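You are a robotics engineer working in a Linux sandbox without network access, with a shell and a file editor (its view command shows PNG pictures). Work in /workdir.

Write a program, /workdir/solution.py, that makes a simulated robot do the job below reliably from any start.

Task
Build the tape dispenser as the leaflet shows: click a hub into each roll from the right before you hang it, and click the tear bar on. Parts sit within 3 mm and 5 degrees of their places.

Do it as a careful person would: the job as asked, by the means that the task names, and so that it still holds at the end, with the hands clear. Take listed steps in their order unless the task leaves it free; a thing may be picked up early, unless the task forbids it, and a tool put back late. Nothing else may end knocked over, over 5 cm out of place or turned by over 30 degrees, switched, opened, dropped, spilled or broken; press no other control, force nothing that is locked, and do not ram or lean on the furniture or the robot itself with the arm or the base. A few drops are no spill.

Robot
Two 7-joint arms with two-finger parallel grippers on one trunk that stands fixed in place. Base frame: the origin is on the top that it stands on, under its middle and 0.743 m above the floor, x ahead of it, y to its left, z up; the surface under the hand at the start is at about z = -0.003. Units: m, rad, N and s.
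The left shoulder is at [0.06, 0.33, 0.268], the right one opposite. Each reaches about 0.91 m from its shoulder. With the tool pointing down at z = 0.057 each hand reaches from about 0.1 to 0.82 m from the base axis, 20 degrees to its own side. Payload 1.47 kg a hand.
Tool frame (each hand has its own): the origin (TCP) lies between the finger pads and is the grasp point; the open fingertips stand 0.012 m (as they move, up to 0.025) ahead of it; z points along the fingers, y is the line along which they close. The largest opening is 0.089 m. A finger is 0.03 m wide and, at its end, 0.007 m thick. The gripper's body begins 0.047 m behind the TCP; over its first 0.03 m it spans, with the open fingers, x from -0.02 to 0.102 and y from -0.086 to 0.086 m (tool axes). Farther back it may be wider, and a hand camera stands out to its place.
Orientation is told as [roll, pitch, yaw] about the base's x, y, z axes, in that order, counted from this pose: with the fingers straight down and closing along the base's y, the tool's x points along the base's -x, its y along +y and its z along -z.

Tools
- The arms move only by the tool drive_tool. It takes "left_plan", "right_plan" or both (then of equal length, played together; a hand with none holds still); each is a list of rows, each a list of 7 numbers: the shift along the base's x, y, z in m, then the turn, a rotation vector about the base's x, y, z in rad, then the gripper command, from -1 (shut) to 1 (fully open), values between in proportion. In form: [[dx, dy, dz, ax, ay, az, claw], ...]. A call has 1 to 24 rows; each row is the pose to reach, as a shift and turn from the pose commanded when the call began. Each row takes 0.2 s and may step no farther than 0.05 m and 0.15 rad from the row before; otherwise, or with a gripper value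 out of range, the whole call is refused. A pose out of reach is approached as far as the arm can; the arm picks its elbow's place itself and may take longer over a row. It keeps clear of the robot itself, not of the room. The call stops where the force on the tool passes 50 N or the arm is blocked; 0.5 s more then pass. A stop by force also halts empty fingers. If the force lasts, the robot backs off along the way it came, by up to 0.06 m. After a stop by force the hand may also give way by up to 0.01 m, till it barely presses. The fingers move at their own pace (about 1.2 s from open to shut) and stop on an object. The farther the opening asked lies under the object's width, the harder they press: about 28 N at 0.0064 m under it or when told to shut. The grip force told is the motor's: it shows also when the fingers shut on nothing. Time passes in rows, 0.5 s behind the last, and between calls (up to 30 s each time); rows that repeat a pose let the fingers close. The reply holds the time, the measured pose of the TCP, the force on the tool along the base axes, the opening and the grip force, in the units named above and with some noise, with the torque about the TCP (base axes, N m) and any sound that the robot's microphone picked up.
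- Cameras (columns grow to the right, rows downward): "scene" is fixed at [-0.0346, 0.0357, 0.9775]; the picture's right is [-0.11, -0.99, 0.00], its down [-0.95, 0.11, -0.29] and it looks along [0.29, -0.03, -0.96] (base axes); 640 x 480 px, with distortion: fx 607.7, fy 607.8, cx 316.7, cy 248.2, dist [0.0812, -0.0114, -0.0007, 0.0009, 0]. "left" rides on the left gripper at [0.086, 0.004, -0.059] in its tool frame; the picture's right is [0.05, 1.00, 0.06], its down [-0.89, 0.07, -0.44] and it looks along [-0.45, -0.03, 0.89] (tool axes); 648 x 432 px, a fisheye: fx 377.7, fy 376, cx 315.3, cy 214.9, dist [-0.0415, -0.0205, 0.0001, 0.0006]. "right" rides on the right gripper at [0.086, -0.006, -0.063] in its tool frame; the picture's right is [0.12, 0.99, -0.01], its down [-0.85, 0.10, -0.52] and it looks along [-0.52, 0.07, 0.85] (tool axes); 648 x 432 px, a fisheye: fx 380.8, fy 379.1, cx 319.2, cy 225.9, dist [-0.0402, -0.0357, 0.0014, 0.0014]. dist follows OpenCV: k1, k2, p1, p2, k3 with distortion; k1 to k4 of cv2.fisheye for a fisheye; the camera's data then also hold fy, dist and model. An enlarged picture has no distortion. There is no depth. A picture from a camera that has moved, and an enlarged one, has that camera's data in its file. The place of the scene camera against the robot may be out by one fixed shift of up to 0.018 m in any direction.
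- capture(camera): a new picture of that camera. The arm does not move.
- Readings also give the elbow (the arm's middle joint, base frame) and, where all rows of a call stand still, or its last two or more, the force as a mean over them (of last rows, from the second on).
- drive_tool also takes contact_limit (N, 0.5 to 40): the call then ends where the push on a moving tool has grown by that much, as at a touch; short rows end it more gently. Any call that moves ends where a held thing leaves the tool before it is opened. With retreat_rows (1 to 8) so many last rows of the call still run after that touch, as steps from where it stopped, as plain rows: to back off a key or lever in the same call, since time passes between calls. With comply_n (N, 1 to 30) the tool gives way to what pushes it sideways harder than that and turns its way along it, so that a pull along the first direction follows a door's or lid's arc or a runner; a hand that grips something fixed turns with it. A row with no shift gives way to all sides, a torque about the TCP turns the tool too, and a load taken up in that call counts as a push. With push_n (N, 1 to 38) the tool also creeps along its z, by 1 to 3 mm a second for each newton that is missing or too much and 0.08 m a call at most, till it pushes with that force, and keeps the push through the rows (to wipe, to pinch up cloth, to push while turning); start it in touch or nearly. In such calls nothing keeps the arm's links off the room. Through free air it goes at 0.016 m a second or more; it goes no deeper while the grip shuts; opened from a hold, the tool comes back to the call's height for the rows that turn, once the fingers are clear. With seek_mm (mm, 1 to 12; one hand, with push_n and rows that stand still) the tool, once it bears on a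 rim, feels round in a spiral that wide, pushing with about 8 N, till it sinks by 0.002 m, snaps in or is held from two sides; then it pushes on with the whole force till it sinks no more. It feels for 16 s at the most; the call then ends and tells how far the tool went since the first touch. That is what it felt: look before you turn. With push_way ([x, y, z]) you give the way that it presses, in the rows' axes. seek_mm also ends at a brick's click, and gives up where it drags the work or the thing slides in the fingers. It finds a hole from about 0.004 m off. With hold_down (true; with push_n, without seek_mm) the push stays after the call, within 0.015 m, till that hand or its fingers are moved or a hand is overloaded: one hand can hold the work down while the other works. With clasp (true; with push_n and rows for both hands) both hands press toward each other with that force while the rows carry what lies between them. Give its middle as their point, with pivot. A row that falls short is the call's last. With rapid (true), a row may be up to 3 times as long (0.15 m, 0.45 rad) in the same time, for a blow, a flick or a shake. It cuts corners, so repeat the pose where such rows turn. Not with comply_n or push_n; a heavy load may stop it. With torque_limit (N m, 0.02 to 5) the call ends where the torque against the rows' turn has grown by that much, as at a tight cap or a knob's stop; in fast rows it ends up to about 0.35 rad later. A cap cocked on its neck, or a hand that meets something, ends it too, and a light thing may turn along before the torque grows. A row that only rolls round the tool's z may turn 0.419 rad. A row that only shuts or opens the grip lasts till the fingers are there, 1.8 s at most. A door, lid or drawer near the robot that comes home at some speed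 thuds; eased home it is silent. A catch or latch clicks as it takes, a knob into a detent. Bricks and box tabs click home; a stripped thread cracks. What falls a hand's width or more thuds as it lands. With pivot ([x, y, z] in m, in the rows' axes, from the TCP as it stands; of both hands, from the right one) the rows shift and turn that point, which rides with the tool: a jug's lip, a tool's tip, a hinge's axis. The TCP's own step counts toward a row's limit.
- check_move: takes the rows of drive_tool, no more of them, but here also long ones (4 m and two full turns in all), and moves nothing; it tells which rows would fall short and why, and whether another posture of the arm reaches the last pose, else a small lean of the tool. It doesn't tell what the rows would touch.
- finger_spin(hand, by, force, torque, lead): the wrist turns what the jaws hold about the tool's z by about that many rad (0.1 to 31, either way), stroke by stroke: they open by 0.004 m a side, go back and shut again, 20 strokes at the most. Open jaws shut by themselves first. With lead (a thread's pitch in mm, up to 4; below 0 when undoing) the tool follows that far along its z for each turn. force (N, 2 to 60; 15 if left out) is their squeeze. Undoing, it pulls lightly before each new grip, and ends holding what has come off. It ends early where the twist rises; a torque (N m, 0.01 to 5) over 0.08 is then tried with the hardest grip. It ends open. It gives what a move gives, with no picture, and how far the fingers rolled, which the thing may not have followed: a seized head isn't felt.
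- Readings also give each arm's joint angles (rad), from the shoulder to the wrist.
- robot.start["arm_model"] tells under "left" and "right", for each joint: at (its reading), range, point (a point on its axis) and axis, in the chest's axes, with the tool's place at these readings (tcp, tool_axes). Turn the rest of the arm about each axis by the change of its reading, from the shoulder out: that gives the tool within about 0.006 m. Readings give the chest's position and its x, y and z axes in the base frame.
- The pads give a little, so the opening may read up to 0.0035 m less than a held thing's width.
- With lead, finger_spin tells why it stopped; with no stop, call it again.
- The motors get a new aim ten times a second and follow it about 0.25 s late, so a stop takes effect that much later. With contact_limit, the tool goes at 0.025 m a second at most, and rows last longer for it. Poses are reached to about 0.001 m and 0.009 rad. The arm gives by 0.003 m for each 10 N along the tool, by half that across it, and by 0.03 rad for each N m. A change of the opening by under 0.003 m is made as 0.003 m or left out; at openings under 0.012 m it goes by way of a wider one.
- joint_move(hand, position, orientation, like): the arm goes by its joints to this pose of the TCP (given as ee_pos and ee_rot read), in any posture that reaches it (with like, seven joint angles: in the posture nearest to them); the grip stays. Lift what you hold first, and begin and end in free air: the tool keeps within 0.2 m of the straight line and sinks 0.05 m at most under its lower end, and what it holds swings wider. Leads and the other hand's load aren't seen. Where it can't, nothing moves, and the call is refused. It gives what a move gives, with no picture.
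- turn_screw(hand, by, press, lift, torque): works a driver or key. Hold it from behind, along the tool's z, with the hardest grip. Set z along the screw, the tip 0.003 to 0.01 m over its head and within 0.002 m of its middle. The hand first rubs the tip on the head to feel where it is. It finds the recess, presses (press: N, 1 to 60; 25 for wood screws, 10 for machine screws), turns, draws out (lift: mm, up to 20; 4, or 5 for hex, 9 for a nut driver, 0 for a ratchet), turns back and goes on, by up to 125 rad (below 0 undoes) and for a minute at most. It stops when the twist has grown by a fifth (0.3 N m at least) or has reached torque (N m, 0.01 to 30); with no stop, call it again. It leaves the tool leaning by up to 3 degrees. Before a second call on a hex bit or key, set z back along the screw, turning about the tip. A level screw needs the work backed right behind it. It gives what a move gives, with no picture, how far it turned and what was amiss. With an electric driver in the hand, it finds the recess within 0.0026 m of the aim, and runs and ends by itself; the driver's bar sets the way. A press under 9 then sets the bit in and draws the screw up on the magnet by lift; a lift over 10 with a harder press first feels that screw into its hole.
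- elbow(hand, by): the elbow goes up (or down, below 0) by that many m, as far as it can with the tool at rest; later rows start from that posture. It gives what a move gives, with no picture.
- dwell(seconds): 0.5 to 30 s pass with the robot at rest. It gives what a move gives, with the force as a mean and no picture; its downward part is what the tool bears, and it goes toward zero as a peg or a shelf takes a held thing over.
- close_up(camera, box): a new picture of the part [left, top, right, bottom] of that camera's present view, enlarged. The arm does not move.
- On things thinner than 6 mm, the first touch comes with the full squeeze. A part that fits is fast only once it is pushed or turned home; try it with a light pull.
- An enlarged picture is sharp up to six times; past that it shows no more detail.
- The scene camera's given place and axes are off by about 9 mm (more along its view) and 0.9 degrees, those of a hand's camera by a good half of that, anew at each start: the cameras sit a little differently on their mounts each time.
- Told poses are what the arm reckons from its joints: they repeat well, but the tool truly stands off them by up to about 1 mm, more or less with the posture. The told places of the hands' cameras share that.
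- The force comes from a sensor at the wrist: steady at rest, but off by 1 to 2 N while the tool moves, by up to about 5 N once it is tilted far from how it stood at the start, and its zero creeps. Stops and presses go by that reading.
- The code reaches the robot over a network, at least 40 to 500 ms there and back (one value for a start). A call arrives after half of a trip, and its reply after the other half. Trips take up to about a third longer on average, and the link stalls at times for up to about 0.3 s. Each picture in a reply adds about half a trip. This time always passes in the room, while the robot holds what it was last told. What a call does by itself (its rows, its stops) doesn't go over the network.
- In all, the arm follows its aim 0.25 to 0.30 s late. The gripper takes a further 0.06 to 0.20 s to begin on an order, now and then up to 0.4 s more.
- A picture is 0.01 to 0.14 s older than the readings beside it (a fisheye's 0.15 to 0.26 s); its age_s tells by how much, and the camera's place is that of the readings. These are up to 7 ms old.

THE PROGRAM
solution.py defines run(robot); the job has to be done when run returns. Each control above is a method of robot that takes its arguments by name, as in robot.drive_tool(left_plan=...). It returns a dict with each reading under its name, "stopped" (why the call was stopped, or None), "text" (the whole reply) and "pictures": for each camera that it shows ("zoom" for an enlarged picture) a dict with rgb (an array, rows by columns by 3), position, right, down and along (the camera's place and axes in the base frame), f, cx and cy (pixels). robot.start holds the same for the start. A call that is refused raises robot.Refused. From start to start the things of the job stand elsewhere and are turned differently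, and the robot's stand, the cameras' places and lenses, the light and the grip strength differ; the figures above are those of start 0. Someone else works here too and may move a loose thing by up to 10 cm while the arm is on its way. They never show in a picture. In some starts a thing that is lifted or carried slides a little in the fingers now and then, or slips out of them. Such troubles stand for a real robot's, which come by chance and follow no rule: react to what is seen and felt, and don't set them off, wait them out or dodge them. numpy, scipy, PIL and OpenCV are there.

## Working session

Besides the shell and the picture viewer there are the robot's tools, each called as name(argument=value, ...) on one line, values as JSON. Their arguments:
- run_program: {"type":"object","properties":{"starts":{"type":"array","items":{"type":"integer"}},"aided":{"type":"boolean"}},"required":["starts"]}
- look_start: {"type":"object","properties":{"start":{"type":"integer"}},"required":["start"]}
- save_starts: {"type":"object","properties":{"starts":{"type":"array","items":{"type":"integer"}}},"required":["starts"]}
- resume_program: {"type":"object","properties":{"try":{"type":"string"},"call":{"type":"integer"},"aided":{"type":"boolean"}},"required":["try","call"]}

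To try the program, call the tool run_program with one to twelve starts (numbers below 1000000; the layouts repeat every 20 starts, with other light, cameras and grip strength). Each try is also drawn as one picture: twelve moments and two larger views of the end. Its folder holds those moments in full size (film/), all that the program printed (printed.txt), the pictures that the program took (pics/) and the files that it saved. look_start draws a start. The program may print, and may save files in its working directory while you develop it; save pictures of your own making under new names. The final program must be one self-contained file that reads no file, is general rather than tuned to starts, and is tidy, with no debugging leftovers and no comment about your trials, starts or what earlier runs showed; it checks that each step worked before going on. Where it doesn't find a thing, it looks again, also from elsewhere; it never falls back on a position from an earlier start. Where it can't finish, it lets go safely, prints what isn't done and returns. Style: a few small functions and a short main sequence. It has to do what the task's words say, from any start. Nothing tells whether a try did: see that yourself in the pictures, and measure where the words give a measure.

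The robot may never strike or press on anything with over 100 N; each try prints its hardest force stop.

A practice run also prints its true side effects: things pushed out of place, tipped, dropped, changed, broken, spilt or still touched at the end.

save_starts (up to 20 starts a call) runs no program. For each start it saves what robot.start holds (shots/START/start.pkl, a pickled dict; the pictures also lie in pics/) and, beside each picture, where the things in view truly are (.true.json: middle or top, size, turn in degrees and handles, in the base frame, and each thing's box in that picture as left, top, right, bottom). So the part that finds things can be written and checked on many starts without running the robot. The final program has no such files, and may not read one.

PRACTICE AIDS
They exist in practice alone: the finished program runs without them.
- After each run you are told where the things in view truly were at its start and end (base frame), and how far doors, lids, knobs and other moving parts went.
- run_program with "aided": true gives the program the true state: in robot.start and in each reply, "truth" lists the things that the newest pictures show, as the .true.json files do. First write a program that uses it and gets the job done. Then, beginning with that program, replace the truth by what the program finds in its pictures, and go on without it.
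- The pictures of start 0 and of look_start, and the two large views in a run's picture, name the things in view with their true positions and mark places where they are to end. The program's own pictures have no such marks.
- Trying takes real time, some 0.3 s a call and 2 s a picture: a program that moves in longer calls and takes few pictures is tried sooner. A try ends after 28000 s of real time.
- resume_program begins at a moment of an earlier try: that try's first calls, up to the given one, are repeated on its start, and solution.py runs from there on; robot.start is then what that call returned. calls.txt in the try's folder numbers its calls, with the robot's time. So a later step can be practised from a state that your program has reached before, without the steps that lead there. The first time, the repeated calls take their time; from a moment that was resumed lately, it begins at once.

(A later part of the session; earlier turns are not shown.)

```bash
cd /workdir; cat src/2_vision.py; grep -n -A28 "Traceback" runs/035_start139/log.txt | cut -c1-170
```

```text
# ---------------------------------------------------------------- seeing

def colour_mask(image, colour):
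    hue, saturation, value = cv2.split(cv2.cvtColor(image, cv2.COLOR_RGB2HSV))
    usual = np.median(value)
    if colour == "red":
        return ((hue > 325) | (hue < 22)) & (saturation > 0.42) & (value > 12)
    if colour == "blue":
        return (hue > 195) & (hue < 250) & (saturation > 0.35) & (value > 25)
    if colour == "yellow":
        return (hue > 42) & (hue < 85) & (saturation > 0.4) & (value > 35)
    if colour == "black":
        return value < 0.45 * usual
    if colour == "dark":
        return (value < 1.5 * usual) & ((saturation < 0.4) | (value < 30))
    if colour == "grey":
        return (saturation < 0.4) & (value > 0.6 * usual)
    return value >= 0


class View:
    """An enlarged picture of a hand camera, with the hand's state when it was taken."""

    def __init__(self, picture, hand):
        self.image = cv2.GaussianBlur(np.float32(picture["rgb"]), (0, 0), 0.9)
        self.focal = picture["f"]
        self.centre = np.array([picture["cx"], picture["cy"]]) - 0.5
        self.size = np.array(self.image.shape[1::-1])
        self.hand = hand
        self.tool = camera_pose(picture) @ inv(hand.told_mount)
        self.grippers = [apply(each.pose, gripper(round(each.opening / MM)).triangles)
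                         for each in (hand, hand.mate)]
        self.masks = {}

    @property
    def from_world(self):
        return inv(self.tool @ self.hand.mount)

    def pixels(self, points):
        return points[..., :2] / np.maximum(points[..., 2:], 0.002) * self.focal + self.centre

    def cells(self, pixels):
        cells = np.clip(pixels + 0.5, 0, self.size - 1).astype(int)
        return cells[..., 1], cells[..., 0]

    def mask(self, colour):
        if colour not in self.masks:
            self.masks[colour] = colour_mask(self.image * self.hand.balance, colour)
        return self.masks[colour]

    def blind(self, screens=()):
        """Where the hands or these other things fill the picture, and the picture's border."""
        blind = np.pad(np.zeros(self.size[::-1] - 2, np.uint8), 1, constant_values=1)
        for triangle in apply(self.from_world, np.vstack([*self.grippers, *screens])):
            if triangle[:, 2].min() > 0.025 and np.linalg.det(triangle) < 0:
                cv2.fillConvexPoly(blind, np.int32(self.pixels(triangle)), 1)
        return blind > 0

    def borders(self, colour):
        """For 16 outward directions: how far each pixel is from an edge with the colour inside."""
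        bright = np.sqrt(self.image * 255)
        du, dv = (cv2.Sobel(bright, cv2.CV_32F, *order) for order in ((1, 0), (0, 1)))
        rows, columns = np.nonzero(cv2.Canny(np.uint8(bright), 18, 36, L2gradient=True))
        du, dv = du[rows, columns], dv[rows, columns]
        angle = np.arctan2(2 * (du * dv).sum(1), (du * du - dv * dv).sum(1)) / 2
        maps = []
        for way in np.arange(16) * pi / 8:
            inside = self.cells(np.c_[columns - 2.5 * np.cos(way), rows - 2.5 * np.sin(way)])
            chosen = (abs(np.sin(angle - way)) < 0.35) & self.mask(colour)[inside]
            blank = np.ones(self.image.shape[:2], np.uint8)
            blank[rows[chosen], columns[chosen]] = 0
            maps.append(np.minimum(cv2.distanceTransform(blank, cv2.DIST_L2, 3), 1000))
        return np.array(maps)

    def edges_near(self, pixels, normals, reach):
        """Offset along each normal to the likeliest edge, and how clear that edge is."""
        steps = np.arange(-int(reach) - 2, int(reach) + 3)
        lines = pixels[:, None] + steps[:, None] * normals[:, None]
        sideways = (normals[:, ::-1] * (1, -1))[:, None]
        profile = sum(cv2.remap(self.image, np.float32(lines + side * sideways), None, cv2.INTER_LINEAR,
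                                borderMode=cv2.BORDER_REPLICATE) for side in (-2, 0, 2)) / 3
        slope = norm(profile[:, 2:] - profile[:, :-2], axis=2)
        before, here, after = slope[:, :-2], slope[:, 1:-1], slope[:, 2:]
        contrast = here ** 2 / (profile[:, 2:-2].mean(2) + 10)
        clarity = ((here >= before) & (here > after) & (contrast > 0.1)) * contrast / (contrast + 1)
        best = np.arange(len(pixels)), (clarity * np.exp(-(steps[2:-2] / reach) ** 2)).argmax(1)
        fraction = 0.5 * (before - after)[best] / np.minimum((before - 2 * here + after)[best], -1e-6)
        return steps[2:-2][best[1]] + np.clip(fraction, -1, 1), clarity[best]


def camera_pose(picture):
    axes = np.c_[picture["right"], picture["down"], picture["along"]]
    return pose(picture["position"], turn(rotvec(axes)))


def hidden(points, triangles):
    """Which points lie behind one of the triangles, all in the camera's frame."""
    facing = inv(triangles[np.linalg.det(triangles) < -1e-13]).transpose(0, 2, 1)
    shares = (np.float32(facing).reshape(-1, 3) @ np.float32(points).T).reshape(len(facing), 3, -1)
    return ((shares.min(1) > 0) & (shares.sum(1) > 1.004)).any(0)


def outline(view, shape, to_camera, screens=None):
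    """Which of a shape's edge points face the camera, their pixels and normals, and which of them
    lie on its rim. With screens (triangles), only those that the picture really shows."""
    eye = shape.points - inv(to_camera)[:3, 3]
    left, right = (np.einsum("ij,ij->i", normals, eye) < 0 for normals in (shape.left, shape.right))
    chosen = np.flatnonzero((left != right) | (left & shape.sharp))
    if screens is not None:
        points = apply(to_camera, shape.points[chosen])
        inside = (abs(view.pixels(points) - view.size / 2) < view.size / 2 - 5).all(1)
        chosen = chosen[inside & ~hidden(points, np.vstack([apply(to_camera, shape.triangles), screens]))]
    points = shape.points[chosen]
    pixels = view.pixels(apply(to_camera, points))
    ways = view.pixels(apply(to_camera, points + MM * shape.ways[chosen])) - pixels
    normals = ways[:, ::-1] * (-1, 1) / (norm(ways, axis=1, keepdims=True) + 1e-12)
    return chosen, pixels, normals * np.where(left[chosen], 1, -1)[:, None], (left != right)[chosen]


class Guess:
    """A pose to be refined, and how far its shift, turn and size may be off."""

    def __init__(self, first, shift, angle, size=()):
        self.first = first
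        self.spread = np.r_[np.ones(3) * shift, np.ones(3) * angle, size] + 1e-7
        self.change = np.zeros(len(self.spread))

    def pose(self, extra=0):
        change = self.change + extra
        return pose(self.first[:3, 3] + change[:3],
                    turn(change[3:6]) @ self.first[:3, :3] * (1 + change[6:].sum()))


@dataclass
class Sight:
    """A thing in one picture, with the guesses that lead from its frame to the camera's."""
    view: View
    kind: Kind
    camera: Guess
    place: Guess
    offset: np.ndarray    # where it sits on what is placed
    screens: np.ndarray   # triangles that may hide it

    def to_camera(self, extra=None):
        camera, place = (0, 0) if extra is None else (extra[:6], extra[6:])
        return self.camera.pose(camera) @ self.place.pose(place) @ self.offset

    def equations(self, reach):
        """Linear equations for the changes of the guesses that lay the thing on the edges seen."""
        view, now, count = self.view, self.to_camera(), 6 + len(self.place.change)
        chosen, pixels, normals, _ = outline(view, self.kind.shape, now, self.screens)
        points = self.kind.shape.points[chosen]
        if not len(points):
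            return np.zeros((0, count)), np.zeros(0), np.zeros(0), 1
        reach = np.clip(reach * view.focal / norm(now[:3, 3]), 2.5, 30)
        slopes = [((view.pixels(apply(self.to_camera(extra), points)) - pixels) * normals).sum(1) * 1e6
                  for extra in np.eye(count) * 1e-6]
        return np.array(slopes).T, *view.edges_near(pixels, normals, reach), reach / 4

    def support(self):
        """How many points of the thing's rim the picture bears out, and how many should show."""
        view, shape, to_camera = self.view, self.kind.shape, self.to_camera()
        chosen, pixels, normals, rim = outline(view, shape, to_camera, self.screens)
        chosen, pixels, normals = chosen[rim], pixels[rim], normals[rim]
        if not rim.any():
            return 0, 0
        tolerance = max(1.0, 0.8 * MM * view.focal / norm(to_camera[:3, 3]))
        offsets, clarity = view.edges_near(pixels, normals, 2 + 1.5 * tolerance)
        inside = view.cells(pixels - 2.5 * normals)
        coloured = view.mask(self.kind.colour)[inside] | shape.trim[chosen] & view.mask(self.kind.trim)[inside]
        hits = (abs(offsets) < tolerance) * (clarity > 0.15) * (0.3 + 0.7 * coloured)
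        return worth(normals) @ hits * len(hits), len(hits)


def refine(sights, reach=4 * MM):
    """Changes the guesses so that the things lie on the pictures' edges; gives each sight's support."""
    guesses = list(dict.fromkeys(guess for sight in sights for guess in (sight.camera, sight.place)))
    stiffness = np.concatenate([guess.spread for guess in guesses]) ** -2
    ends = np.cumsum([len(guess.spread) for guess in guesses])
    slots = dict(zip(guesses, np.split(np.arange(ends[-1]), ends)))
    for share in (1, 0.7, 0.45, 0.3, 0.2, 0.15):
        equations = [sight.equations(reach * share) for sight in sights]
        step = np.zeros(len(stiffness))
        for _ in range(6):
            matrix = np.diag(stiffness)
            pull = -stiffness * np.concatenate([guess.change for guess in guesses])
            for sight, (slopes, offsets, clarity, tolerance) in zip(sights, equations):
                own = np.r_[slots[sight.camera], slots[sight.place]]
                weighted = slopes.T * clarity / (1 + ((offsets - slopes @ step[own]) / tolerance) ** 2) ** 2
                matrix[np.ix_(own, own)] += weighted @ slopes
                pull[own] += weighted @ offsets
            step = np.linalg.solve(matrix, pull)
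        for guess in guesses:
            guess.change += step[slots[guess]]
    return np.array([sight.support() for sight in sights])


def worth(normals):
    """Weights for points of a rim that give a long part's short ends their due."""
    weights = 1 / len(normals) + (normals @ inv(normals.T @ normals + 5 * np.eye(2)) * normals).sum(1)
    return weights / weights.sum()


def agreement(counts):
    borne_out, expected = np.reshape(counts, (-1, 2)).sum(0)
    return borne_out / (expected + 10)


def search(views, kind, turns, spots, step, count, screens=()):
    """The best distinct poses of a thing, with their scores, among all turns at all spots."""
    maps = [np.where(view.blind(screens), np.float32(-1), view.borders(kind.colour)) for view in views]
    if np.ptp(spots[:, 0]) > 0.1:
        spots = spots[sum(votes(view, distances, spots) for view, distances in zip(views, maps)) > 0]
    tiles = np.floor(spots[:, :2] / 0.15) @ (1, 100)
    found, best = [], []
    for axes, tile in product(turns, np.unique(tiles)):
        places = spots[tiles == tile]
        tally = np.zeros((2, len(places)))
        for view, distances in zip(views, maps):
            if len(places):
                tally += rim_hits(view, distances, kind.shape, axes, places, step)
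                alive = tally[0] > 0.3 * tally[1] - 0.12
                places, tally = places[alive], tally[:, alive]
        scores = tally[0] / (tally[1] + 0.5)
        found += [(scores[k], places[k], axes) for k in np.argsort(-scores)[:30]]
    for score, place, axes in sorted(found, key=lambda item: -item[0]):
        if len(best) < count and not any(norm(place - other[:3, 3]) < 3 * step
                                         and norm(axes - other[:3, :3]) < 0.7 for _, other in best):
            best.append((score, pose(place, axes)))
    return best


def votes(view, distances, spots):
    """For a spot in view: 1 if an edge of the right colour is near, else -2."""
    points = apply(view.from_world, spots)
    away = distances.min(0)[view.cells(view.pixels(points))]
    return (away >= 0) * np.where(away < 0.028 * view.focal / abs(points[:, 2]), 1, -2)


def rim_hits(view, distances, shape, axes, places, step):
    """For each place: the share of the shape's rim that lies on edges, and the share in view."""
    middle, from_world = places.mean(0), view.from_world
    to_camera = from_world @ pose(middle, axes)
    chosen, _, normals, rim = outline(view, shape, to_camera)
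    some = np.flatnonzero(rim & ~shape.trim[chosen])
    some = some[np.searchsorted(np.cumsum(worth(normals[some])), np.linspace(0.01, 0.99, 48))]
    ways = np.rint(np.arctan2(normals[some, 1], normals[some, 0]) * 8 / pi).astype(int) % 16
    x, y, z = (np.float32(apply(to_camera, shape.points[chosen[some]])).T[:, :, None]
               + np.float32(from_world[:3, :3] @ (places - middle).T)[:, None])
    zoom = np.float32(view.focal) / np.maximum(z, 0.002)
    columns, rows = (np.clip(value * zoom + float(centre + 0.5), 0, int(size - 1)).astype(int)
                     for value, centre, size in zip((x, y), view.centre, view.size))
    away = distances[ways[:, None], rows, columns]
    hits = np.maximum(1 - away / np.maximum(4, 2 * step * zoom), 0)
    return np.array([(hits * (away >= 0)).mean(0), (away >= 0).mean(0)])


def calibrate(hand, views):
    """Finds the camera's colour cast and, from the open fingers, how it really sits on its hand."""
    colours = np.vstack([view.image[::4, ::4].reshape(-1, 3) for view in views])
    white = colours[colours.min(1) > np.percentile(colours.min(1), 85)].mean(0)
    hand.balance = white.mean() / white
    merged = copy(views[0])
    merged.image = np.max([view.image for view in views], 0)
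    merged.tool, merged.masks, merged.grippers = np.eye(4), {}, [np.zeros((0, 3, 3))]
    shifts = grid(*[span(0.018, 0.0015)] * 3)
    results = []
    for _, trial in search([merged], FINGERTIPS, [np.eye(3)], shifts, 0.0015, 4):
        camera, guess = Guess(inv(hand.mount), 0, 0), Guess(trial, 0.005, 0.01)
        screens = apply(camera.first @ trial, FINGER_ROOTS.triangles)
        for chosen, reach in (([merged], 4 * MM), (views, 1.5 * MM)):
            counts = refine([Sight(view, FINGERTIPS, camera, guess, pose(), screens) for view in chosen], reach)
        results.append((agreement(counts), guess.pose()))
    score, fingers = max(results, key=lambda result: result[0])
    note("calibrate", hand.name, [r[0] for r in results], fingers[:3, 3] * 1000, rotvec(fingers[:3, :3]) * 1000, hand.balance)
    if score < 0.7:
        raise Setback(f"the {hand.name} camera does not show its fingers")
    hand.mount = inv(fingers @ pose(axes=turn(Y * 0.003))) @ hand.mount


398:Traceback (most recent call last):
399-  File "solution.py", line 1633, in run
400-    try: _run(Spy(robot))
401-         ~~~~^^^^^^^^^^^^
402-  File "solution.py", line 1582, in run
403-    builder.attempt(*steps[0][1:])
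404-    ~~~~~~~~~~~~~~~^^^^^^^^^^^^^^^
405-  File "solution.py", line 1555, in attempt
406-    return step(*arguments)
407-  File "solution.py", line 1514, in fill
408-    part = there[0] if there else self.set_in(kind, seat)
409-                                  ~~~~~~~~~~~^^^^^^^^^^^^
410-  File "solution.py", line 1494, in set_in
411-    part = self.take(kind, self.hands, self.base.pose @ seat)
412-  File "solution.py", line 1357, in take
413-    self.hand_over(part, seat)
414-    ~~~~~~~~~~~~~~^^^^^^^^^^^^
415-  File "solution.py", line 1343, in hand_over
416-    self.sight(part, views)
417-    ~~~~~~~~~~^^^^^^^^^^^^^
418-  File "solution.py", line 1288, in sight
419-    self.check_hold(part, views)
420-    ~~~~~~~~~~~~~~~^^^^^^^^^^^^^
421-  File "solution.py", line 1275, in check_hold
422-    slid = [rigid(trial) for _, trial in search(views, part.kind, turns, spots, 0.002, 3)]
423-                                         ~~~~~~^^^^^^^^^^^^^^^^^^^^^^^^^^^^^^^^^^^^^^^^^^
424-  File "solution.py", line 600, in search
425-    tally += rim_hits(view, distances, kind.shape, axes, places, step)
426-             ~~~~~~~~^^^^^^^^^^^^^^^^^^^^^^^^^^^^^^^^^^^^^^^^^^^^^^^^^
```

```bash
cd /workdir; sed -n 375,397p runs/035_start139/log.txt | cut -c1-220; sed -n 427,440p runs/035_start139/log.txt | cut -c1-170; cat lg.sh
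```

```text
  #168 l 343.3 [249.8 9.9 111.5] [-0.351 0 1.14] F [-0.4, 0.1, -0.4] w 40 q [0.8, -0.3, 0.3, 2.8, -0.4, 0.4, -0.6] 
  #169 l 346.6 [280.1 292.6 150.1] [-0.051 0.002 1.53] F [-0.6, 0.0, -0.2] w 40 q [0.5, -1.0, -0.4, 3.0, -0.3, 1.1, -1.2] 
  #170 elbow left [-0.126 0.43 0.478]
  view 58 left
confirm tear bar [0.853] [259] [-0.442 0.128 -0.282 7.14 65.6 -0.409]
  #172 l 349.1 [340.6 290.4 153.2] [-0.051 0.002 1.53] F [-0.5, 0.1, 0.0] w 40 q [0.5, -0.6, -0.3, 2.8, -0.3, 0.9, -1.3] 
  #173 l 353.9 [342.6 290.1 55.6] [0.019 -0.002 1.53] F [-0.3, 0.2, -0.2] w 40 q [0.5, -0.3, -0.4, 2.9, -0.2, 0.5, -1.3] {'contact_limit': 12}
  view 59 left
confirm tear bar [0.9 0.932] [260 246] [0.684 0.318 -0.313 1.46 -14 1.05]
  #175 l 355.4 [343 290.2 46.9] [0.003 -0.002 1.53] F [-0.5, -0.2, 0.0] w 40 q [0.5, -0.2, -0.4, 2.9, -0.2, 0.5, -1.3] 
  #176 l 357.2 [342.6 290.5 27.8] [0.003 -0.002 1.53] F [0.0, 0.0, -0.3] w 40 q [0.5, -0.1, -0.5, 2.9, -0.2, 0.4, -1.3] {'contact_limit': 6}
  #177 l 359.1 [342.5 290.5 27.8] [0.003 -0.002 1.53] F [0.0, -0.2, -0.2] w 30 q [0.5, -0.1, -0.5, 2.9, -0.2, 0.4, -1.3] 
  #178 l 360.5 [342.1 290.5 53.2] [0.003 -0.003 1.53] F [-0.2, 0.3, -1.4] w 30 q [0.5, -0.3, -0.4, 2.9, -0.2, 0.5, -1.3] 
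  #179 r 362.6 [290.1 -360.4 213.1] [0.38 -0.442 0.866] F [0.0, 0.1, 0.1] w 29.2 q [-0.4, -0.6, -0.2, 2.7, 0.4, 1.4, 1.5] 
chose 0.586 left [0.314 0.045 0.265] [-0.785 -0 0] 3.14
  #180 l 366.5 [326.7 155 215.9] [0.337 0.279 2.47] F [-0.3, 0.4, -0.9] w 30 q [0.6, -0.7, -0.2, 2.7, 0.3, 0.9, -0.5] 
  #181 l 369.4 [313.6 44.5 265.1] [0.787 0.004 -3.14] F [-0.7, 0.0, -1.2] w 30 q [0.7, -0.6, -0.1, 2.7, 0.9, 0.8, 0.0] 
  #182 r 372.8 [333.5 -206.6 266.2] [-0.511 -0.511 2.44] F [-0.1, 0.2, 0.0] w 29.2 q [0.1, -0.7, -0.2, 2.6, 0.6, 1.3, 0.6] 
  #183 r 375.5 [360.1 -112.3 297.7] [-0.783 -0.002 -3.14] F [0.1, -0.1, 0.0] w 29.2 q [0.4, -0.6, -0.1, 2.6, 0.8, 1.1, -0.1] 
  #184 l 376.8 [313.3 -4.4 216] [0.786 0.002 -3.14] F [-0.3, -0.6, -1.2] w 30 q [0.8, -0.4, -0.0, 2.7, 1.1, 0.6, -0.1] 
  #185 r 378.4 [359.8 -62.9 248.2] [-0.783 -0.002 -3.14] F [0.0, -0.2, 0.1] w 29.2 q [0.5, -0.5, -0.1, 2.6, 1.0, 0.9, -0.2] 
  view 60 left
  view 61 right
  File "solution.py", line 625, in rim_hits
    some = some[np.searchsorted(np.cumsum(worth(normals[some])), np.linspace(0.01, 0.99, 48))]
                                          ~~~~~^^^^^^^^^^^^^^^
  File "solution.py", line 579, in worth
    weights = 1 / len(normals) + (normals @ inv(normals.T @ normals + 5 * np.eye(2)) * normals).sum(1)
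              ~~^~~~~~~~~~~~~~
ZeroDivisionError: division by zero

END base [305 -16.8 12.4] [-0.42 -0.907 0.001] 1.04
END side plate [350.6 -12.7 40.7] [-0.42 -0.907 0.001] 1.04
END side plate [312.9 -94 40.8] [0.42 0.907 -0.001] 1.04
END side plate [331.3 -54.3 40.8] [-0.42 -0.907 0.001] 1.04
END side plate [369 27.1 40.7] [0.42 0.907 -0.001] 1.04
END tear bar [359.5 -16.4 203.8] [-1 -0.002 -0.001] 1.04
#!/bin/bash
# lg.sh run pattern before after [nth]
n=$(grep -n -E "$2" runs/$1/log.txt | sed -n "${5:-1}p" | cut -d: -f1); sed -n "$((n>$3?n-$3:1)),$((n+$4))p" runs/$1/log.txt | sed -E "$([ -z "$Q" ] && echo 's/ q \[[^]]*\]//')" | cut -c1-${W:-150}
```

```bash
cd /workdir; Q=1 W=260 ./lg.sh 035_start129 "PRINT" 22 12 1; grep -n "PRINT\|STEP" runs/035_start129/log.txt | cut -c1-120 | head -30
```

```text
  #238 r 467.9 [276.7 -93.8 203.2] [-0.145 -0.463 3.05] F [-0.1, 0.9, -0.2] w 88.8 q [0.1, -0.3, 0.4, 2.4, 0.5, 1.4, 0.4] 
  #239 r 471.2 [218.6 -106.9 196.1] [-0.539 -0.22 -1.99] F [-0.2, 0.4, -0.5] w 88.8 q [0.3, -0.3, 0.3, 2.4, 0.4, 1.5, -0.7] 
  view 64 right
confirm silver roll [0.916] [311] [1.1 1.54 -0.36 17.8 40 -4.37]
  #241 r 472.6 [263 -134.9 166.2] [-0.537 -0.218 -1.99] F [-0.2, 0.8, -0.2] w 88.8 q [0.2, -0.2, 0.3, 2.4, 0.3, 1.4, -0.7] 
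  #242 r 476.3 [264.5 -132.8 91.9] [-0.537 -0.22 -1.99] F [0.2, 0.6, -0.4] w 88.8 q [0.2, -0.0, 0.3, 2.5, 0.3, 1.2, -0.8] {'contact_limit': 12}
  view 65 right
confirm silver roll [0.92 0.889] [311 335] [0.28 0.327 -0.446 34 35.6 -5.46]
  #244 r 477.6 [259.7 -132.8 85] [-0.529 -0.213 -2] F [-0.1, 0.6, 0.0] w 88.8 q [0.2, -0.0, 0.3, 2.5, 0.4, 1.1, -0.8] 
  #245 r 478.8 [259.8 -132.6 84.8] [-0.539 -0.217 -2] F [-0.4, 0.7, -0.5] w 88.8 q [0.2, 0.0, 0.3, 2.5, 0.4, 1.1, -0.8] 
  #246 r 482.1 [231.8 -129.6 41.9] [-0.539 -0.204 -2] F [-0.1, 0.4, -0.3] w 88.8 q [0.3, 0.1, 0.3, 2.6, 0.4, 1.0, -0.8] {'contact_limit': 6}
  #247 r 483.7 [234.2 -129.6 44] [-0.536 -0.206 -2] F [1.0, 0.7, 5.1] w 77.6 q [0.3, 0.1, 0.3, 2.6, 0.4, 1.0, -0.8] 
  #248 r 485.1 [231.9 -130.3 66.8] [-0.539 -0.211 -2] F [-0.4, 0.6, -1.4] w 77.6 q [0.3, -0.0, 0.3, 2.6, 0.4, 1.1, -0.8] 
chose 1.69 left [0.09 -0.142 0.038] [-0.004 0.002 0] -2.11
  #249 l 487.5 [240 290.1 211.3] [-0.089 -0.375 -1.59] F [0.1, 0.3, 0.5] w 52 q [-0.4, -1.0, 0.1, 2.8, 0.4, 1.5, 1.2] 
chose 6.01 right [0.39 -0.08 0.372] [0.298 0.17 -0] 3.02
  #250 r 491.6 [356 -90.1 328.9] [-0.284 -0.213 -2.97] F [-0.1, 1.0, -1.1] w 77.6 q [0.1, -0.3, 0.3, 2.0, 0.4, 1.5, 0.2] 
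  #251 r 493.1 [390 -79.6 371.5] [-0.281 -0.199 3.05] F [-0.2, 0.8, -0.9] w 77.6 q [0.1, -0.2, 0.3, 1.9, 0.4, 1.5, 0.5] 
  #252 l 496.5 [108.7 -112.1 152.8] [0.002 -0.031 -2.08] F [0.0, -0.3, 0.3] w 52 q [-0.2, -0.8, 1.5, 2.2, 0.9, 1.2, 1.8] 
  #253 elbow left [0.04 0.277 0.56]
KEYS {'left hand out of reach, approached as far as the arm can': 'row 1 (row 1: the arm would meet the other arm; short by 0.003 m and 0.0 rad)'}
  #254 l 498.9 [91.5 -139.8 148.9] [-0.002 -0.004 -2.11] F [0.2, 0.4, 0.4] w 52 q [-0.5, -0.3, 1.9, 2.2, 0.3, 0.9, 2.3]  left hand out of reach, approached as far as the arm can: row 1 (row 1: the arm would meet the other arm; short by 0.003 m and 0.0 rad)
PRINT Setback: the left hand did not arrive: out of reach.
  #255 r 500.1 [389.9 -79.7 371.5] [-0.279 -0.199 3.05] F [-0.3, 0.6, -0.8] w 77.6 q [0.1, -0.2, 0.3, 1.9, 0.4, 1.5, 0.5] 
chose 1.31 left [0.189 -0.198 0.038] [-0.217 0.132 0] -2.12
  #256 l 502.9 [91.6 -139.7 148.9] [-0.002 -0.007 -2.11] F [0.3, 0.4, 0.5] w 52 q [-0.5, -0.3, 1.9, 2.2, 0.3, 0.9, 2.3] 
chose 8.99 right [0.39 -0.08 0.372] [0.298 0.17 -0] 3.02
  #257 r 504.9 [389.9 -79.7 371.5] [-0.279 -0.199 3.05] F [-0.3, 0.6, -0.8] w 77.6 q [0.1, -0.2, 0.3, 1.9, 0.4, 1.5, 0.5] 
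  #258 l 506.7 [142.7 -158.4 152] [0.002 -0.256 -2.11] F [0.0, 0.1, 0.3] w 52 q [-0.6, -0.2, 1.9, 2.2, 0.6, 0.7, 2.0] 
  view 66 left
confirm hub [0.878] [267] [-0.581 0.925 -0.636 5.76 5.56 2.44]
  #260 l 508 [193.5 -189.8 151.8] [0.002 -0.255 -2.11] F [0.3, 0.4, 0.2] w 52 q [-0.9, -0.4, 2.1, 2.0, 0.7, 0.9, 1.8] 
  #261 l 511.8 [193.3 -188.4 74.4] [0.004 -0.255 -2.11] F [0.1, 0.4, 0.3] w 52 q [-1.0, -0.5, 2.2, 2.1, 0.9, 0.8, 1.6] {'contact_limit': 12}
  view 67 left
confirm hub [0.881 0.793] [266 224] [-0.416 -0.152 0.136 2.42 3.03 -0.209]
122:STEP side plate 1
176:STEP side plate 2
230:STEP side plate 3
292:STEP side plate 4
344:STEP guide roller
403:STEP tear bar
476:STEP hub of the silver roll
507:PRINT Setback: the left hand did not arrive: out of reach.
602:STEP silver roll
652:STEP hub of the yellow roll
726:PRINT Setback: the left hand did not arrive: out of reach.
807:STEP yellow roll
824:PRINT Setback: the right hand did not arrive: out of reach.
828:PRINT Setback: the right hand did not arrive: out of reach.
832:PRINT Setback: the right hand did not arrive: out of reach.
839:PRINT Setback: the right hand did not arrive: out of reach.
843:PRINT Setback: the right hand did not arrive: out of reach.
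847:PRINT Setback: the right hand did not arrive: out of reach.
851:PRINT Setback: the right hand did not arrive: out of reach.
855:PRINT Setback: the right hand did not arrive: out of reach.
859:PRINT Setback: the right hand did not arrive: out of reach.
905:PRINT Setback: the yellow roll does not go into its place.
913:PRINT Setback: the right hand did not arrive: out of reach.
917:PRINT Setback: the right hand did not arrive: out of reach.
918:PRINT Not done: yellow roll
921:PRINT Setback: the right hand did not arrive: out of reach.
924:PRINT Setback: the right hand did not arrive: out of reach.
927:PRINT Setback: the right hand did not arrive: out of reach.
930:PRINT Setback: the right hand did not arrive: out of reach.
933:PRINT Setback: the right hand did not arrive: out of reach.
```

```bash
cd /workdir; sed -n 800,935p runs/035_start129/log.txt | sed -E 's/F \[[^]]*\]//; s/right hand out of reach, approached as far as the arm can//' | cut -c1-240 | grep -v "^  view\|^fits\|^compare" 
```

```text
P 21.3 32.4
CLICK True 21.3 26
  #437 l 824 [323.9 137.7 188.1] [1.3 0.393 2.89]  w 15.6 q [-1.3, -0.3, 1.2, 2.7, 1.3, 1.8, -1.5] 
  #438 l 826.6 [359.8 125.2 203] [1.29 0.387 2.87]  w 15.6 q [-1.4, -0.2, 1.3, 2.6, 1.3, 1.7, -1.4] 
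  #439 l 828.2 [372.2 192.5 219.9] [1.29 0.387 2.87]  w 15.6 q [-1.5, -0.1, 1.2, 2.5, 1.1, 1.7, -1.4] 
  #440 r 829.8 [267.3 61.4 192.5] [1.29 -0.394 -0.272]  w 77.2 q [0.5, -0.4, 0.6, 2.8, 2.9, 0.8, 1.5] 
  #441 l 831.9 [372.2 192.1 220.4] [1.3 0.382 2.87]  w 88.8 q [-1.5, -0.1, 1.2, 2.5, 1.1, 1.7, -1.4] 
STEP yellow roll
chose 0 right [0.177 0.056 0.063] [-0.007 0.011 0] -2.59
chose 2.12 left [0.24 0.36 0.212] [-0.465 0.088 0] -1.61
  #442 l 836.1 [302.8 279.1 216.3] [0.74 -0.516 -2.82]  w 88.8 q [-1.5, -0.8, 0.9, 2.6, 0.9, 2.0, -0.5] 
  #443 elbow left [0.032 0.231 0.547]
  #444 elbow left [0.018 0.251 0.552]
  #445 l 841.8 [239.5 360 211.9] [-0.079 -0.466 -1.58]  w 88.8 q [-1.1, -0.9, 0.4, 2.7, 0.5, 1.7, 0.6] 
  #446 elbow left [-0.062 0.203 0.508]
  #447 r 846.3 [239.9 60.3 186.2] [0.04 -0.906 1.15]  w 76.8 q [0.5, -0.4, 0.8, 2.7, 2.3, 0.2, 1.1] 
  #448 elbow right [-0.016 -0.339 0.556]
  #449 elbow right [0.012 -0.346 0.561]
  #450 r 851.8 [209.6 58.4 177.4] [-0.43 -0.171 2.42]  w 76.8 q [2.9, -0.4, -1.3, 2.3, 2.2, -0.7, -0.3] 
  #451 elbow right [0.122 -0.3 0.558]
  #452 elbow right [0.122 -0.3 0.558]
  #453 elbow right [0.122 -0.3 0.558]
KEYS {'': 'row 5 (row 5: joint 1 at its end (1 is at the shoulder); short by 0.004 m and 0.122 rad)'}
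  #454 r 856.3 [202.2 57.2 176.6] [-0.347 -0.033 2.7]  w 76.8 q [3.1, -0.4, -1.5, 2.2, 2.4, -0.8, -0.7]  : row 5 (row 5: joint 1 at its end (1 is at the shoulder); short by 0.004 m and 0.122 rad)
PRINT Setback: the right hand did not arrive: out of reach.
  #455 r 857.5 [202.2 57.2 176.9] [-0.347 -0.033 2.7]  w 76.8 q [3.1, -0.4, -1.5, 2.2, 2.4, -0.8, -0.7] 
chose 0.25 right [0.177 0.056 0.063] [-0.007 0.011 0] -2.59
  #456 r 858.5 [202.3 57.1 177.7] [-0.352 -0.026 2.72]  w 76.8 q [3.1, -0.4, -1.5, 2.2, 2.4, -0.8, -0.8]  : row 2 (row 2: joint 1 at its end (1 is at the shoulder); short by 0.003 m and 0.07 rad)
PRINT Setback: the right hand did not arrive: out of reach.
  #457 r 859.6 [202.3 57.2 177.7] [-0.353 -0.028 2.72]  w 76.8 q [3.1, -0.4, -1.5, 2.2, 2.4, -0.8, -0.8] 
chose 0.228 right [0.178 0.055 0.063] [0.142 0.102 -0] -2.59
  #458 r 860.7 [201.6 58.4 178.7] [-0.347 -0.023 2.75]  w 76.8 q [3.1, -0.4, -1.5, 2.1, 2.4, -0.8, -0.8]  : row 2 (row 2: joint 1 at its end (1 is at the shoulder); short by 0.003 m and 0.052 rad)
PRINT Setback: the right hand did not arrive: out of reach.
  #459 r 861.8 [201.6 58.3 178.6] [-0.347 -0.023 2.75]  w 76.8 q [3.1, -0.4, -1.5, 2.1, 2.4, -0.8, -0.8] 
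chose 0.237 right [0.177 0.057 0.063] [-0.156 -0.08 0] -2.59
chose 1.9 left [0.29 0.29 0.212] [-0.36 0.213 0] -1.66
  #460 l 864.2 [289.5 289.5 212.1] [-0.194 -0.37 -1.62]  w 88.8 q [-0.6, -0.7, 0.4, 2.6, 0.5, 1.5, 1.0] 
  #461 elbow left [-0.055 0.245 0.529]
  #462 r 866.2 [201.9 58.4 179.3] [-0.347 -0.023 2.76]  w 76.8 q [3.1, -0.4, -1.5, 2.1, 2.4, -0.8, -0.8]  : row 2 (row 2: joint 1 at its end (1 is at the shoulder); short by 0.003 m and 0.087 rad)
PRINT Setback: the right hand did not arrive: out of reach.
  #463 r 867.3 [201.9 58.4 179.3] [-0.347 -0.023 2.76]  w 76.8 q [3.1, -0.4, -1.5, 2.1, 2.4, -0.8, -0.8] 
chose 0.478 right [0.178 0.055 0.063] [0.142 0.102 -0] -2.59
  #464 r 868.4 [202.1 58.5 179.7] [-0.353 -0.014 2.79]  w 76.8 q [3.1, -0.4, -1.5, 2.1, 2.4, -0.8, -0.9]  : row 2 (row 2: joint 1 at its end (1 is at the shoulder); short by 0.003 m and 0.052 rad)
PRINT Setback: the right hand did not arrive: out of reach.
  #465 r 869.5 [202 58.5 179.7] [-0.353 -0.014 2.79]  w 76.8 q [3.1, -0.4, -1.5, 2.1, 2.4, -0.8, -0.9] 
chose 0.487 right [0.177 0.057 0.063] [-0.156 -0.08 0] -2.59
  #466 r 870.5 [202.2 58.4 180.2] [-0.344 -0.009 2.8]  w 76.8 q [3.1, -0.4, -1.5, 2.1, 2.4, -0.8, -0.9]  : row 2 (row 2: joint 1 at its end (1 is at the shoulder); short by 0.003 m and 0.087 rad)
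PRINT Setback: the right hand did not arrive: out of reach.
  #467 r 871.7 [202.1 58.4 180.2] [-0.345 -0.009 2.8]  w 76.8 q [3.1, -0.4, -1.5, 2.1, 2.4, -0.8, -0.9] 
chose 1 right [0.177 0.056 0.063] [-0.007 0.011 0] -2.59
  #468 r 872.7 [201.6 59.3 181.9] [-0.351 -0.002 2.81]  w 76.8 q [3.1, -0.4, -1.5, 2.1, 2.4, -0.8, -0.9]  : row 2 (row 2: joint 1 at its end (1 is at the shoulder); short by 0.003 m and 0.07 rad)
PRINT Setback: the right hand did not arrive: out of reach.
  #469 r 873.9 [201.5 59.3 181.5] [-0.351 -0.002 2.81]  w 76.8 q [3.1, -0.4, -1.5, 2.1, 2.4, -0.8, -0.9] 
chose 1.23 right [0.178 0.055 0.063] [0.142 0.102 -0] -2.59
  #470 r 874.9 [201.6 59.3 182.2] [-0.351 -0.004 2.83]  w 76.8 q [3.1, -0.4, -1.5, 2.1, 2.4, -0.8, -0.9]  : row 2 (row 2: joint 1 at its end (1 is at the shoulder); short by 0.003 m and 0.07 rad)
PRINT Setback: the right hand did not arrive: out of reach.
  #471 r 876 [201.6 59.3 182.2] [-0.351 -0.002 2.83]  w 76.8 q [3.1, -0.4, -1.5, 2.1, 2.4, -0.8, -0.9] 
chose 1.24 right [0.177 0.057 0.063] [-0.156 -0.08 0] -2.59
  #472 r 877.1 [201.7 59.4 182.9] [-0.349 -0.004 2.84]  w 76.8 q [3.1, -0.4, -1.5, 2.1, 2.4, -0.8, -0.9]  : row 2 (row 2: joint 1 at its end (1 is at the shoulder); short by 0.003 m and 0.07 rad)
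PRINT Setback: the right hand did not arrive: out of reach.
  #473 r 878.2 [201.8 59.4 182.9] [-0.351 -0.003 2.84]  w 76.8 q [3.1, -0.4, -1.5, 2.1, 2.4, -0.8, -0.9] 
chose 1.17 right [0.178 0.054 0.062] [0.439 0.285 -0] -2.59
  #474 r 881.6 [177.8 54.1 169.7] [-0.525 -0.007 -2.58]  w 76.8 q [2.9, -1.0, -1.4, 2.2, 2.3, -0.9, -1.8] 
  #475 elbow right [0.225 -0.314 0.515]
  #476 elbow right [0.225 -0.314 0.515]
  #477 elbow right [0.225 -0.314 0.515]
confirm base [0.811 0.705] [1377 1614] [0.997 0.302 -0.419 -0.786 -0.35 1.32]
confirm base [0.346 0.705] [1260 1614] [-4 0.302 -0.469 -0.45 -0.419 1.3]
confirm base [0.804 0.714] [1377 1614] [1.07 -4.6 -0.233 -0.806 -0.17 1.42]
confirm base [0.355 0.174] [1424 1655] [-1.45 -1.73 0.37 0.167 -0.104 3.77]
confirm base [0.506 0.176] [1167 1538] [0.867 0.461 -0.241 0.758 1.12 -10.7]
hold yellow roll 0.884 0.883 [3.86 -0.015 0.298] [-0.063 -0.021 -0.005] [5.58 0.049 4.98]
off [-2.18 20.7 33.1] [-0.002 0.018 0.01]
  #480 r 892.3 [176.1 52.4 168.8] [-0.522 0.007 -2.6]  w 76.8 q [2.9, -0.5, -1.6, 2.1, 3.0, -0.6, -2.4] 
  #481 r 894.7 [175.9 52.6 130.7] [-0.518 0.012 -2.6]  w 76.8 q [2.9, -0.6, -1.6, 2.2, 2.7, -0.6, -2.2] {'contact_limit': 8}
confirm base [0.821 0.706] [1439 1411] [0.394 0.396 0.717 -0.667 0.308 -0.929]
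confirm base [0.433 0.243] [1272 1441] [-1.53 -0.715 0.992 0.416 0.125 -3.88]
confirm base [0.822 0.282] [1457 1434] [-1.26 0.156 0.619 -0.259 0.417 3.7]
confirm base [0.345 0.282] [1425 1348] [1.5 -2.06 0.838 -0.678 -0.652 -1.19]
confirm base [0.507 0.204] [1167 1259] [-0.126 -0.159 -1.95 0.883 0.758 -3.44]
hold yellow roll 0.866 0.866 [0.399 0.013 -0.019] [-0.043 0.005 0.006] [5.9 0.003 4.99]
off [0.338 0.779 -0.662] [0.005 -0.012 0]
  #484 r 901.6 [176 52.3 120.5] [-0.522 0.007 -2.59]  w 76.8 q [3.0, -0.7, -1.6, 2.2, 2.6, -0.6, -2.1] 
  #485 r 902.8 [176.8 52.4 121.8] [-0.522 0.004 -2.59]  w 76.8 q [3.0, -0.7, -1.6, 2.2, 2.6, -0.6, -2.1] 
  #486 r 904 [177 51.6 120.2] [-0.522 0.004 -2.59]  w 76.8 q [3.0, -0.7, -1.6, 2.2, 2.6, -0.6, -2.1] 
  #487 r 905.1 [176.3 51.6 121] [-0.522 0 -2.59]  w 76.8 q [3.0, -0.7, -1.6, 2.2, 2.6, -0.6, -2.1] 
KEYS {'stopped in row 16 (right hand)': "the force on the tool changed by as much as was asked; the commanded pose now lies on the row's line, as far along as the tool got"}
  #488 r 908.9 [177.1 52.4 95.8] [-0.522 0 -2.59]  w 76.8 q [3.0, -0.7, -1.7, 2.2, 2.5, -0.5, -2.1] {'contact_limit': 8} stopped in row 16 (right hand): the force on the tool changed by as much as was asked; the commanded pose now lies on t
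SHORT yellow roll [-0.622 -0.126 33]
  #489 r 910.2 [177 52 94.4] [-0.517 -0.002 -2.59]  w 76.8 q [3.0, -0.7, -1.7, 2.2, 2.5, -0.5, -2.1] {'push_n': 10, 'push_way': [-0.0023640150446947307, 0.0014869597887600635, -0.9999961001841232]}
SOUGHT yellow roll [-0.321 0.187 31.6] {}
KEYS {'stopped in row 4 (right hand)': 'it sank and bears again, or is held from two sides; the commanded pose is now the measured one', 'the right tool went since the first touch': [0.0037, -0.0042, -0.005]}
  #490 r 919.7 [180.8 47.8 89.4] [-0.518 -0.004 -2.57]  w 76.8 q [3.0, -0.8, -1.7, 2.2, 2.5, -0.5, -2.1] {'push_n': 10, 'push_way': [-0.0023640150446947307, 0.0014869597887600635, -0.9999961001841232], 'seek_mm': 3.5} the right tool went si
SOUGHT yellow roll [-1.31 5.66 26.6] {'seek_mm': 3.5}
  #491 r 922.2 [176.6 51.9 130.8] [-0.527 0 -2.59]  w 76.8 q [2.9, -0.8, -1.6, 2.2, 2.5, -0.6, -2.0] 
PRINT Setback: the yellow roll does not go into its place.
  #492 r 923.4 [176.5 51.8 130.7] [-0.527 0 -2.59]  w 76.8 q [2.9, -0.8, -1.6, 2.2, 2.5, -0.6, -2.0] 
  #493 r 924.4 [176.4 51.5 169.3] [-0.525 0.005 -2.59]  w 76.8 q [2.9, -0.7, -1.5, 2.2, 2.6, -0.7, -2.1] 
chose 2.13 right [0.174 0.056 0.063] [-0.296 -0.185 0] -2.59
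chose 2.96 left [0.19 0.57 0.212] [-0.791 -0.171 0] -2.78
  #494 l 928.4 [202.8 532.2 211.7] [0.712 -0.232 -2.71]  w 88.8 q [-0.6, -0.2, -0.7, 2.4, 0.2, 1.6, -0.7] 
  #495 l 929.8 [189.6 569.8 211.8] [0.794 -0.11 -2.81]  w 88.8 q [-0.6, -0.1, -0.8, 2.2, 0.3, 1.7, -1.0] 
  #496 r 931.1 [176.7 53.1 169.9] [-0.358 0.005 -2.59]  w 76.8 q [3.1, -0.7, -1.5, 2.1, 2.5, -0.9, -1.9]  : row 4 (row 4: joint 1 at its end (1 is at the shoulder); short by 0.001 m and 0.157 rad)
PRINT Setback: the right hand did not arrive: out of reach.
  #497 r 932.3 [176.3 53.2 169.9] [-0.358 0.005 -2.59]  w 76.8 q [3.1, -0.7, -1.5, 2.1, 2.5, -0.9, -1.9] 
chose 2.25 right [0.175 0.054 0.064] [0.001 -0.002 0] -2.59
  #498 r 933.3 [176.4 53.2 169.9] [-0.358 0.005 -2.59]  w 76.8 q [3.1, -0.7, -1.5, 2.1, 2.5, -0.9, -1.9]  : row 2 (row 2: joint 1 at its end (1 is at the shoulder); short by 0.001 m and 0.122 rad)
PRINT Setback: the right hand did not arrive: out of reach.
PRINT Not done: yellow roll
  #499 r 934.5 [176.4 53.2 169.9] [-0.358 0.005 -2.59]  w 76.8 q [3.1, -0.7, -1.5, 2.1, 2.5, -0.9, -1.9] 
  #500 r 936.4 [177.7 52.6 170.6] [-0.358 0.005 -2.59]  w 76.8 q [3.1, -0.7, -1.5, 2.1, 2.5, -0.9, -1.9]  : row 2 (row 2: joint 1 at its end (1 is at the shoulder); short by 0.023 m and 0.087 rad)
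PRINT Setback: the right hand did not arrive: out of reach.
  #501 r 937.6 [177.7 52.6 170.5] [-0.358 0.005 -2.59]  w 76.8 q [3.1, -0.7, -1.5, 2.1, 2.5, -0.9, -1.9] 
  #502 r 939.5 [179.8 52.3 170] [-0.358 0.005 -2.58]  w 76.8 q [3.1, -0.7, -1.5, 2.1, 2.5, -0.9, -1.9]  : row 2 (row 2: joint 1 at its end (1 is at the shoulder); short by 0.023 m and 0.087 rad)
PRINT Setback: the right hand did not arrive: out of reach.
  #503 r 940.7 [179.8 52.3 170] [-0.358 0.005 -2.58]  w 76.8 q [3.1, -0.7, -1.5, 2.1, 2.5, -0.9, -1.9] 
  #504 r 942.7 [180.5 52.4 170.9] [-0.356 0.014 -2.58]  w 76.8 q [3.1, -0.7, -1.5, 2.1, 2.5, -0.9, -1.9]  : row 2 (row 2: joint 1 at its end (1 is at the shoulder); short by 0.022 m and 0.087 rad)
PRINT Setback: the right hand did not arrive: out of reach.
  #505 r 943.9 [180.6 52.4 170.9] [-0.356 0.014 -2.58]  w 76.8 q [3.1, -0.7, -1.5, 2.1, 2.5, -0.9, -1.9] 
  #506 r 945.8 [182.3 52.4 170.2] [-0.347 0.011 -2.58]  w 76.8 q [3.1, -0.7, -1.5, 2.1, 2.5, -0.9, -1.9]  : row 2 (row 2: joint 1 at its end (1 is at the shoulder); short by 0.022 m and 0.087 rad)
PRINT Setback: the right hand did not arrive: out of reach.
  #507 r 947 [182.2 52.4 170.3] [-0.347 0.012 -2.58]  w 76.8 q [3.1, -0.7, -1.5, 2.1, 2.5, -0.9, -1.9] 
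  #508 r 949 [183.5 52.4 170.2] [-0.347 0.011 -2.58]  w 76.8 q [3.1, -0.7, -1.5, 2.1, 2.5, -0.9, -1.9]  : row 2 (row 2: joint 1 at its end (1 is at the shoulder); short by 0.022 m and 0.087 rad)
PRINT Setback: the right hand did not arrive: out of reach.
  #509 r 950.2 [183.5 52.4 170.2] [-0.347 0.012 -2.58]  w 76.8 q [3.1, -0.7, -1.5, 2.1, 2.5, -0.9, -1.9] 
  #510 r 952.3 [185.5 52.4 170.5] [-0.343 0.019 -2.57]  w 76.8 q [3.1, -0.7, -1.5, 2.1, 2.5, -0.9, -1.9]  : row 2 (row 2: joint 1 at its end (1 is at the shoulder); short by 0.022 m and 0.087 rad)
```

```bash
cd /workdir; grep -n "PRINT\|STEP" runs/035_start127/log.txt | cut -c1-120 | head -30; Q=1 W=330 ./lg.sh 035_start127 "PRINT" 14 14 1 | sed -E 's/F \[[^]]*\]//; s/right hand out of reach, approached as far as the arm can//' | cut -c1-240 | grep -v "^  view\|^fits\|^compare\|KEYS"
```

```text
118:STEP side plate 1
183:STEP side plate 2
238:STEP side plate 3
292:STEP side plate 4
351:STEP guide roller
400:STEP tear bar
479:STEP hub of the silver roll
511:PRINT Setback: the right hand did not arrive: out of reach.
516:PRINT Setback: the right hand did not arrive: out of reach.
521:PRINT Setback: the right hand did not arrive: out of reach.
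526:PRINT Setback: the right hand did not arrive: out of reach.
530:PRINT Setback: the right hand did not arrive: out of reach.
534:PRINT Setback: the right hand did not arrive: out of reach.
538:PRINT Setback: the right hand did not arrive: out of reach.
542:PRINT Setback: the right hand did not arrive: out of reach.
677:PRINT Setback: the hub does not click in from this side.
715:PRINT Setback: the hub is not in the hand as it should be.
850:PRINT Setback: the hub does not click in from this side.
932:STEP silver roll
976:STEP hub of the yellow roll
1100:STEP yellow roll
1120:PRINT Setback: the yellow roll has slid in the fingers.
1187:PRINT The tape dispenser is built.
  #240 l 461.7 [354.1 -216.6 45.9] [-0.003 -0.005 -1.66]  w 88.9 q [0.7, 0.8, 0.4, 1.5, -0.4, 0.9, 2.8] {'contact_limit': 6}
  #241 l 463.4 [354.3 -216.5 46.1] [-0.001 -0.006 -1.66]  w 81.9 q [0.7, 0.8, 0.4, 1.5, -0.4, 0.9, 2.8] 
  #242 l 464.9 [354.3 -216.6 70.6] [-0.003 -0.006 -1.66]  w 81.9 q [0.7, 0.7, 0.5, 1.5, -0.4, 1.0, 2.8] 
chose 0.5 right [0.346 -0.306 0.041] [-0.009 0.001 0] 1.49
  #243 r 468 [190 -429.8 372.1] [-0.672 0.119 2.82]  w 53.9 q [-1.3, -0.8, -0.1, 2.3, 0.4, 2.1, -0.9] 
chose 1.87 left [0.34 0.15 0.213] [-0.346 0.17 0] -1.64
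  #244 l 472.4 [339.4 149.9 213.6] [-0.154 -0.356 -1.61]  w 81.5 q [0.1, -0.4, 0.2, 2.5, 0.5, 1.2, 1.6] 
  #245 l 473.5 [340.1 149.3 213.2] [-0.152 -0.354 -1.61]  w 81.5 q [0.1, -0.4, 0.2, 2.5, 0.5, 1.2, 1.6] 
  #246 r 477.3 [259.6 -336.8 211.1] [-0.127 -0.131 1.88]  w 53.9 q [-1.3, -1.5, 0.6, 2.8, 0.8, 1.9, 0.2] 
  #247 elbow right [0.012 -0.044 0.335]
  #248 elbow right [0.012 -0.044 0.335]
  #249 elbow right [0.012 -0.044 0.335]
  #250 r 481.1 [260 -335.9 210.4] [-0.131 -0.131 1.88]  w 53.9 q [-1.3, -1.5, 0.6, 2.8, 0.8, 1.9, 0.2]  : row 1 (row 1: the arm would meet the robot's body; short by 0.014 m and 0.087 rad)
PRINT Setback: the right hand did not arrive: out of reach.
  #251 l 482.3 [340 149.4 213.2] [-0.152 -0.354 -1.61]  w 81.5 q [0.1, -0.4, 0.2, 2.5, 0.5, 1.2, 1.6] 
chose 0 right [0.346 -0.306 0.041] [-0.009 0.001 0] -1.66
  #252 r 485.2 [260 -335.9 210.4] [-0.131 -0.131 1.87]  w 53.9 q [-1.3, -1.5, 0.6, 2.8, 0.8, 1.9, 0.2] 
  #253 r 486.3 [260.2 -335.9 208.9] [-0.14 -0.119 1.93]  w 53.9 q [-1.3, -1.5, 0.6, 2.8, 0.8, 1.9, 0.2]  : row 2 (row 2: the arm would meet the robot's body; short by 0.001 m and 0.052 rad)
PRINT Setback: the right hand did not arrive: out of reach.
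  #254 l 487.6 [340 149.4 213.2] [-0.152 -0.354 -1.61]  w 81.5 q [0.1, -0.4, 0.2, 2.5, 0.5, 1.2, 1.6] 
chose 0.25 right [0.346 -0.306 0.041] [-0.009 0.001 0] -1.66
  #255 r 490.5 [260.2 -335.8 209] [-0.14 -0.119 1.93]  w 53.9 q [-1.3, -1.5, 0.6, 2.8, 0.8, 1.9, 0.2] 
  #256 r 491.6 [260.2 -335.8 209] [-0.14 -0.119 1.93]  w 53.9 q [-1.3, -1.5, 0.6, 2.8, 0.8, 1.9, 0.2]  : row 2 (row 2: the arm would meet the robot's body; short by 0.003 m and 0.105 rad)
PRINT Setback: the right hand did not arrive: out of reach.
  #257 l 492.8 [340 149.4 213.2] [-0.152 -0.354 -1.61]  w 81.5 q [0.1, -0.4, 0.2, 2.5, 0.5, 1.2, 1.6] 
chose 0.346 right [0.347 -0.3 0.04] [-0.258 0.022 0] -1.66
  #258 r 495.7 [260.2 -335.8 209] [-0.14 -0.119 1.93]  w 53.9 q [-1.3, -1.5, 0.6, 2.8, 0.8, 1.9, 0.2] 
  #259 r 496.8 [260.2 -335.8 209] [-0.14 -0.119 1.93]  w 53.9 q [-1.3, -1.5, 0.6, 2.8, 0.8, 1.9, 0.2]  : row 2 (row 2: the arm would meet the robot's body; short by 0.003 m and 0.105 rad)
```

```bash
cd /workdir; grep -l "joint_move" *.py src*/*.py | head; grep -ho "(row [0-9]*: [^;]*;" runs/0[23]*/log.txt | sed -E 's/\(row [0-9]+: //' | sort | uniq -c; for r in runs/03*; do c=$(grep -c "at its end" $r/log.txt 2>/dev/null); [ "$c" != 0 ] && echo $r $c; done
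```

```text
src/t_run.py
src_v1/t_run.py
src_v2/t_run.py
src_v3/t_run.py
src_v4/t_run.py
src_v5/t_run.py
src_v6/t_run.py
     24 joint 1 at its end (1 is at the shoulder);
      1 joint 7 at its end (1 is at the shoulder);
     21 the arm would meet the other arm;
     11 the arm would meet the robot's body;
runs/035_start127 1
runs/035_start129 24
```

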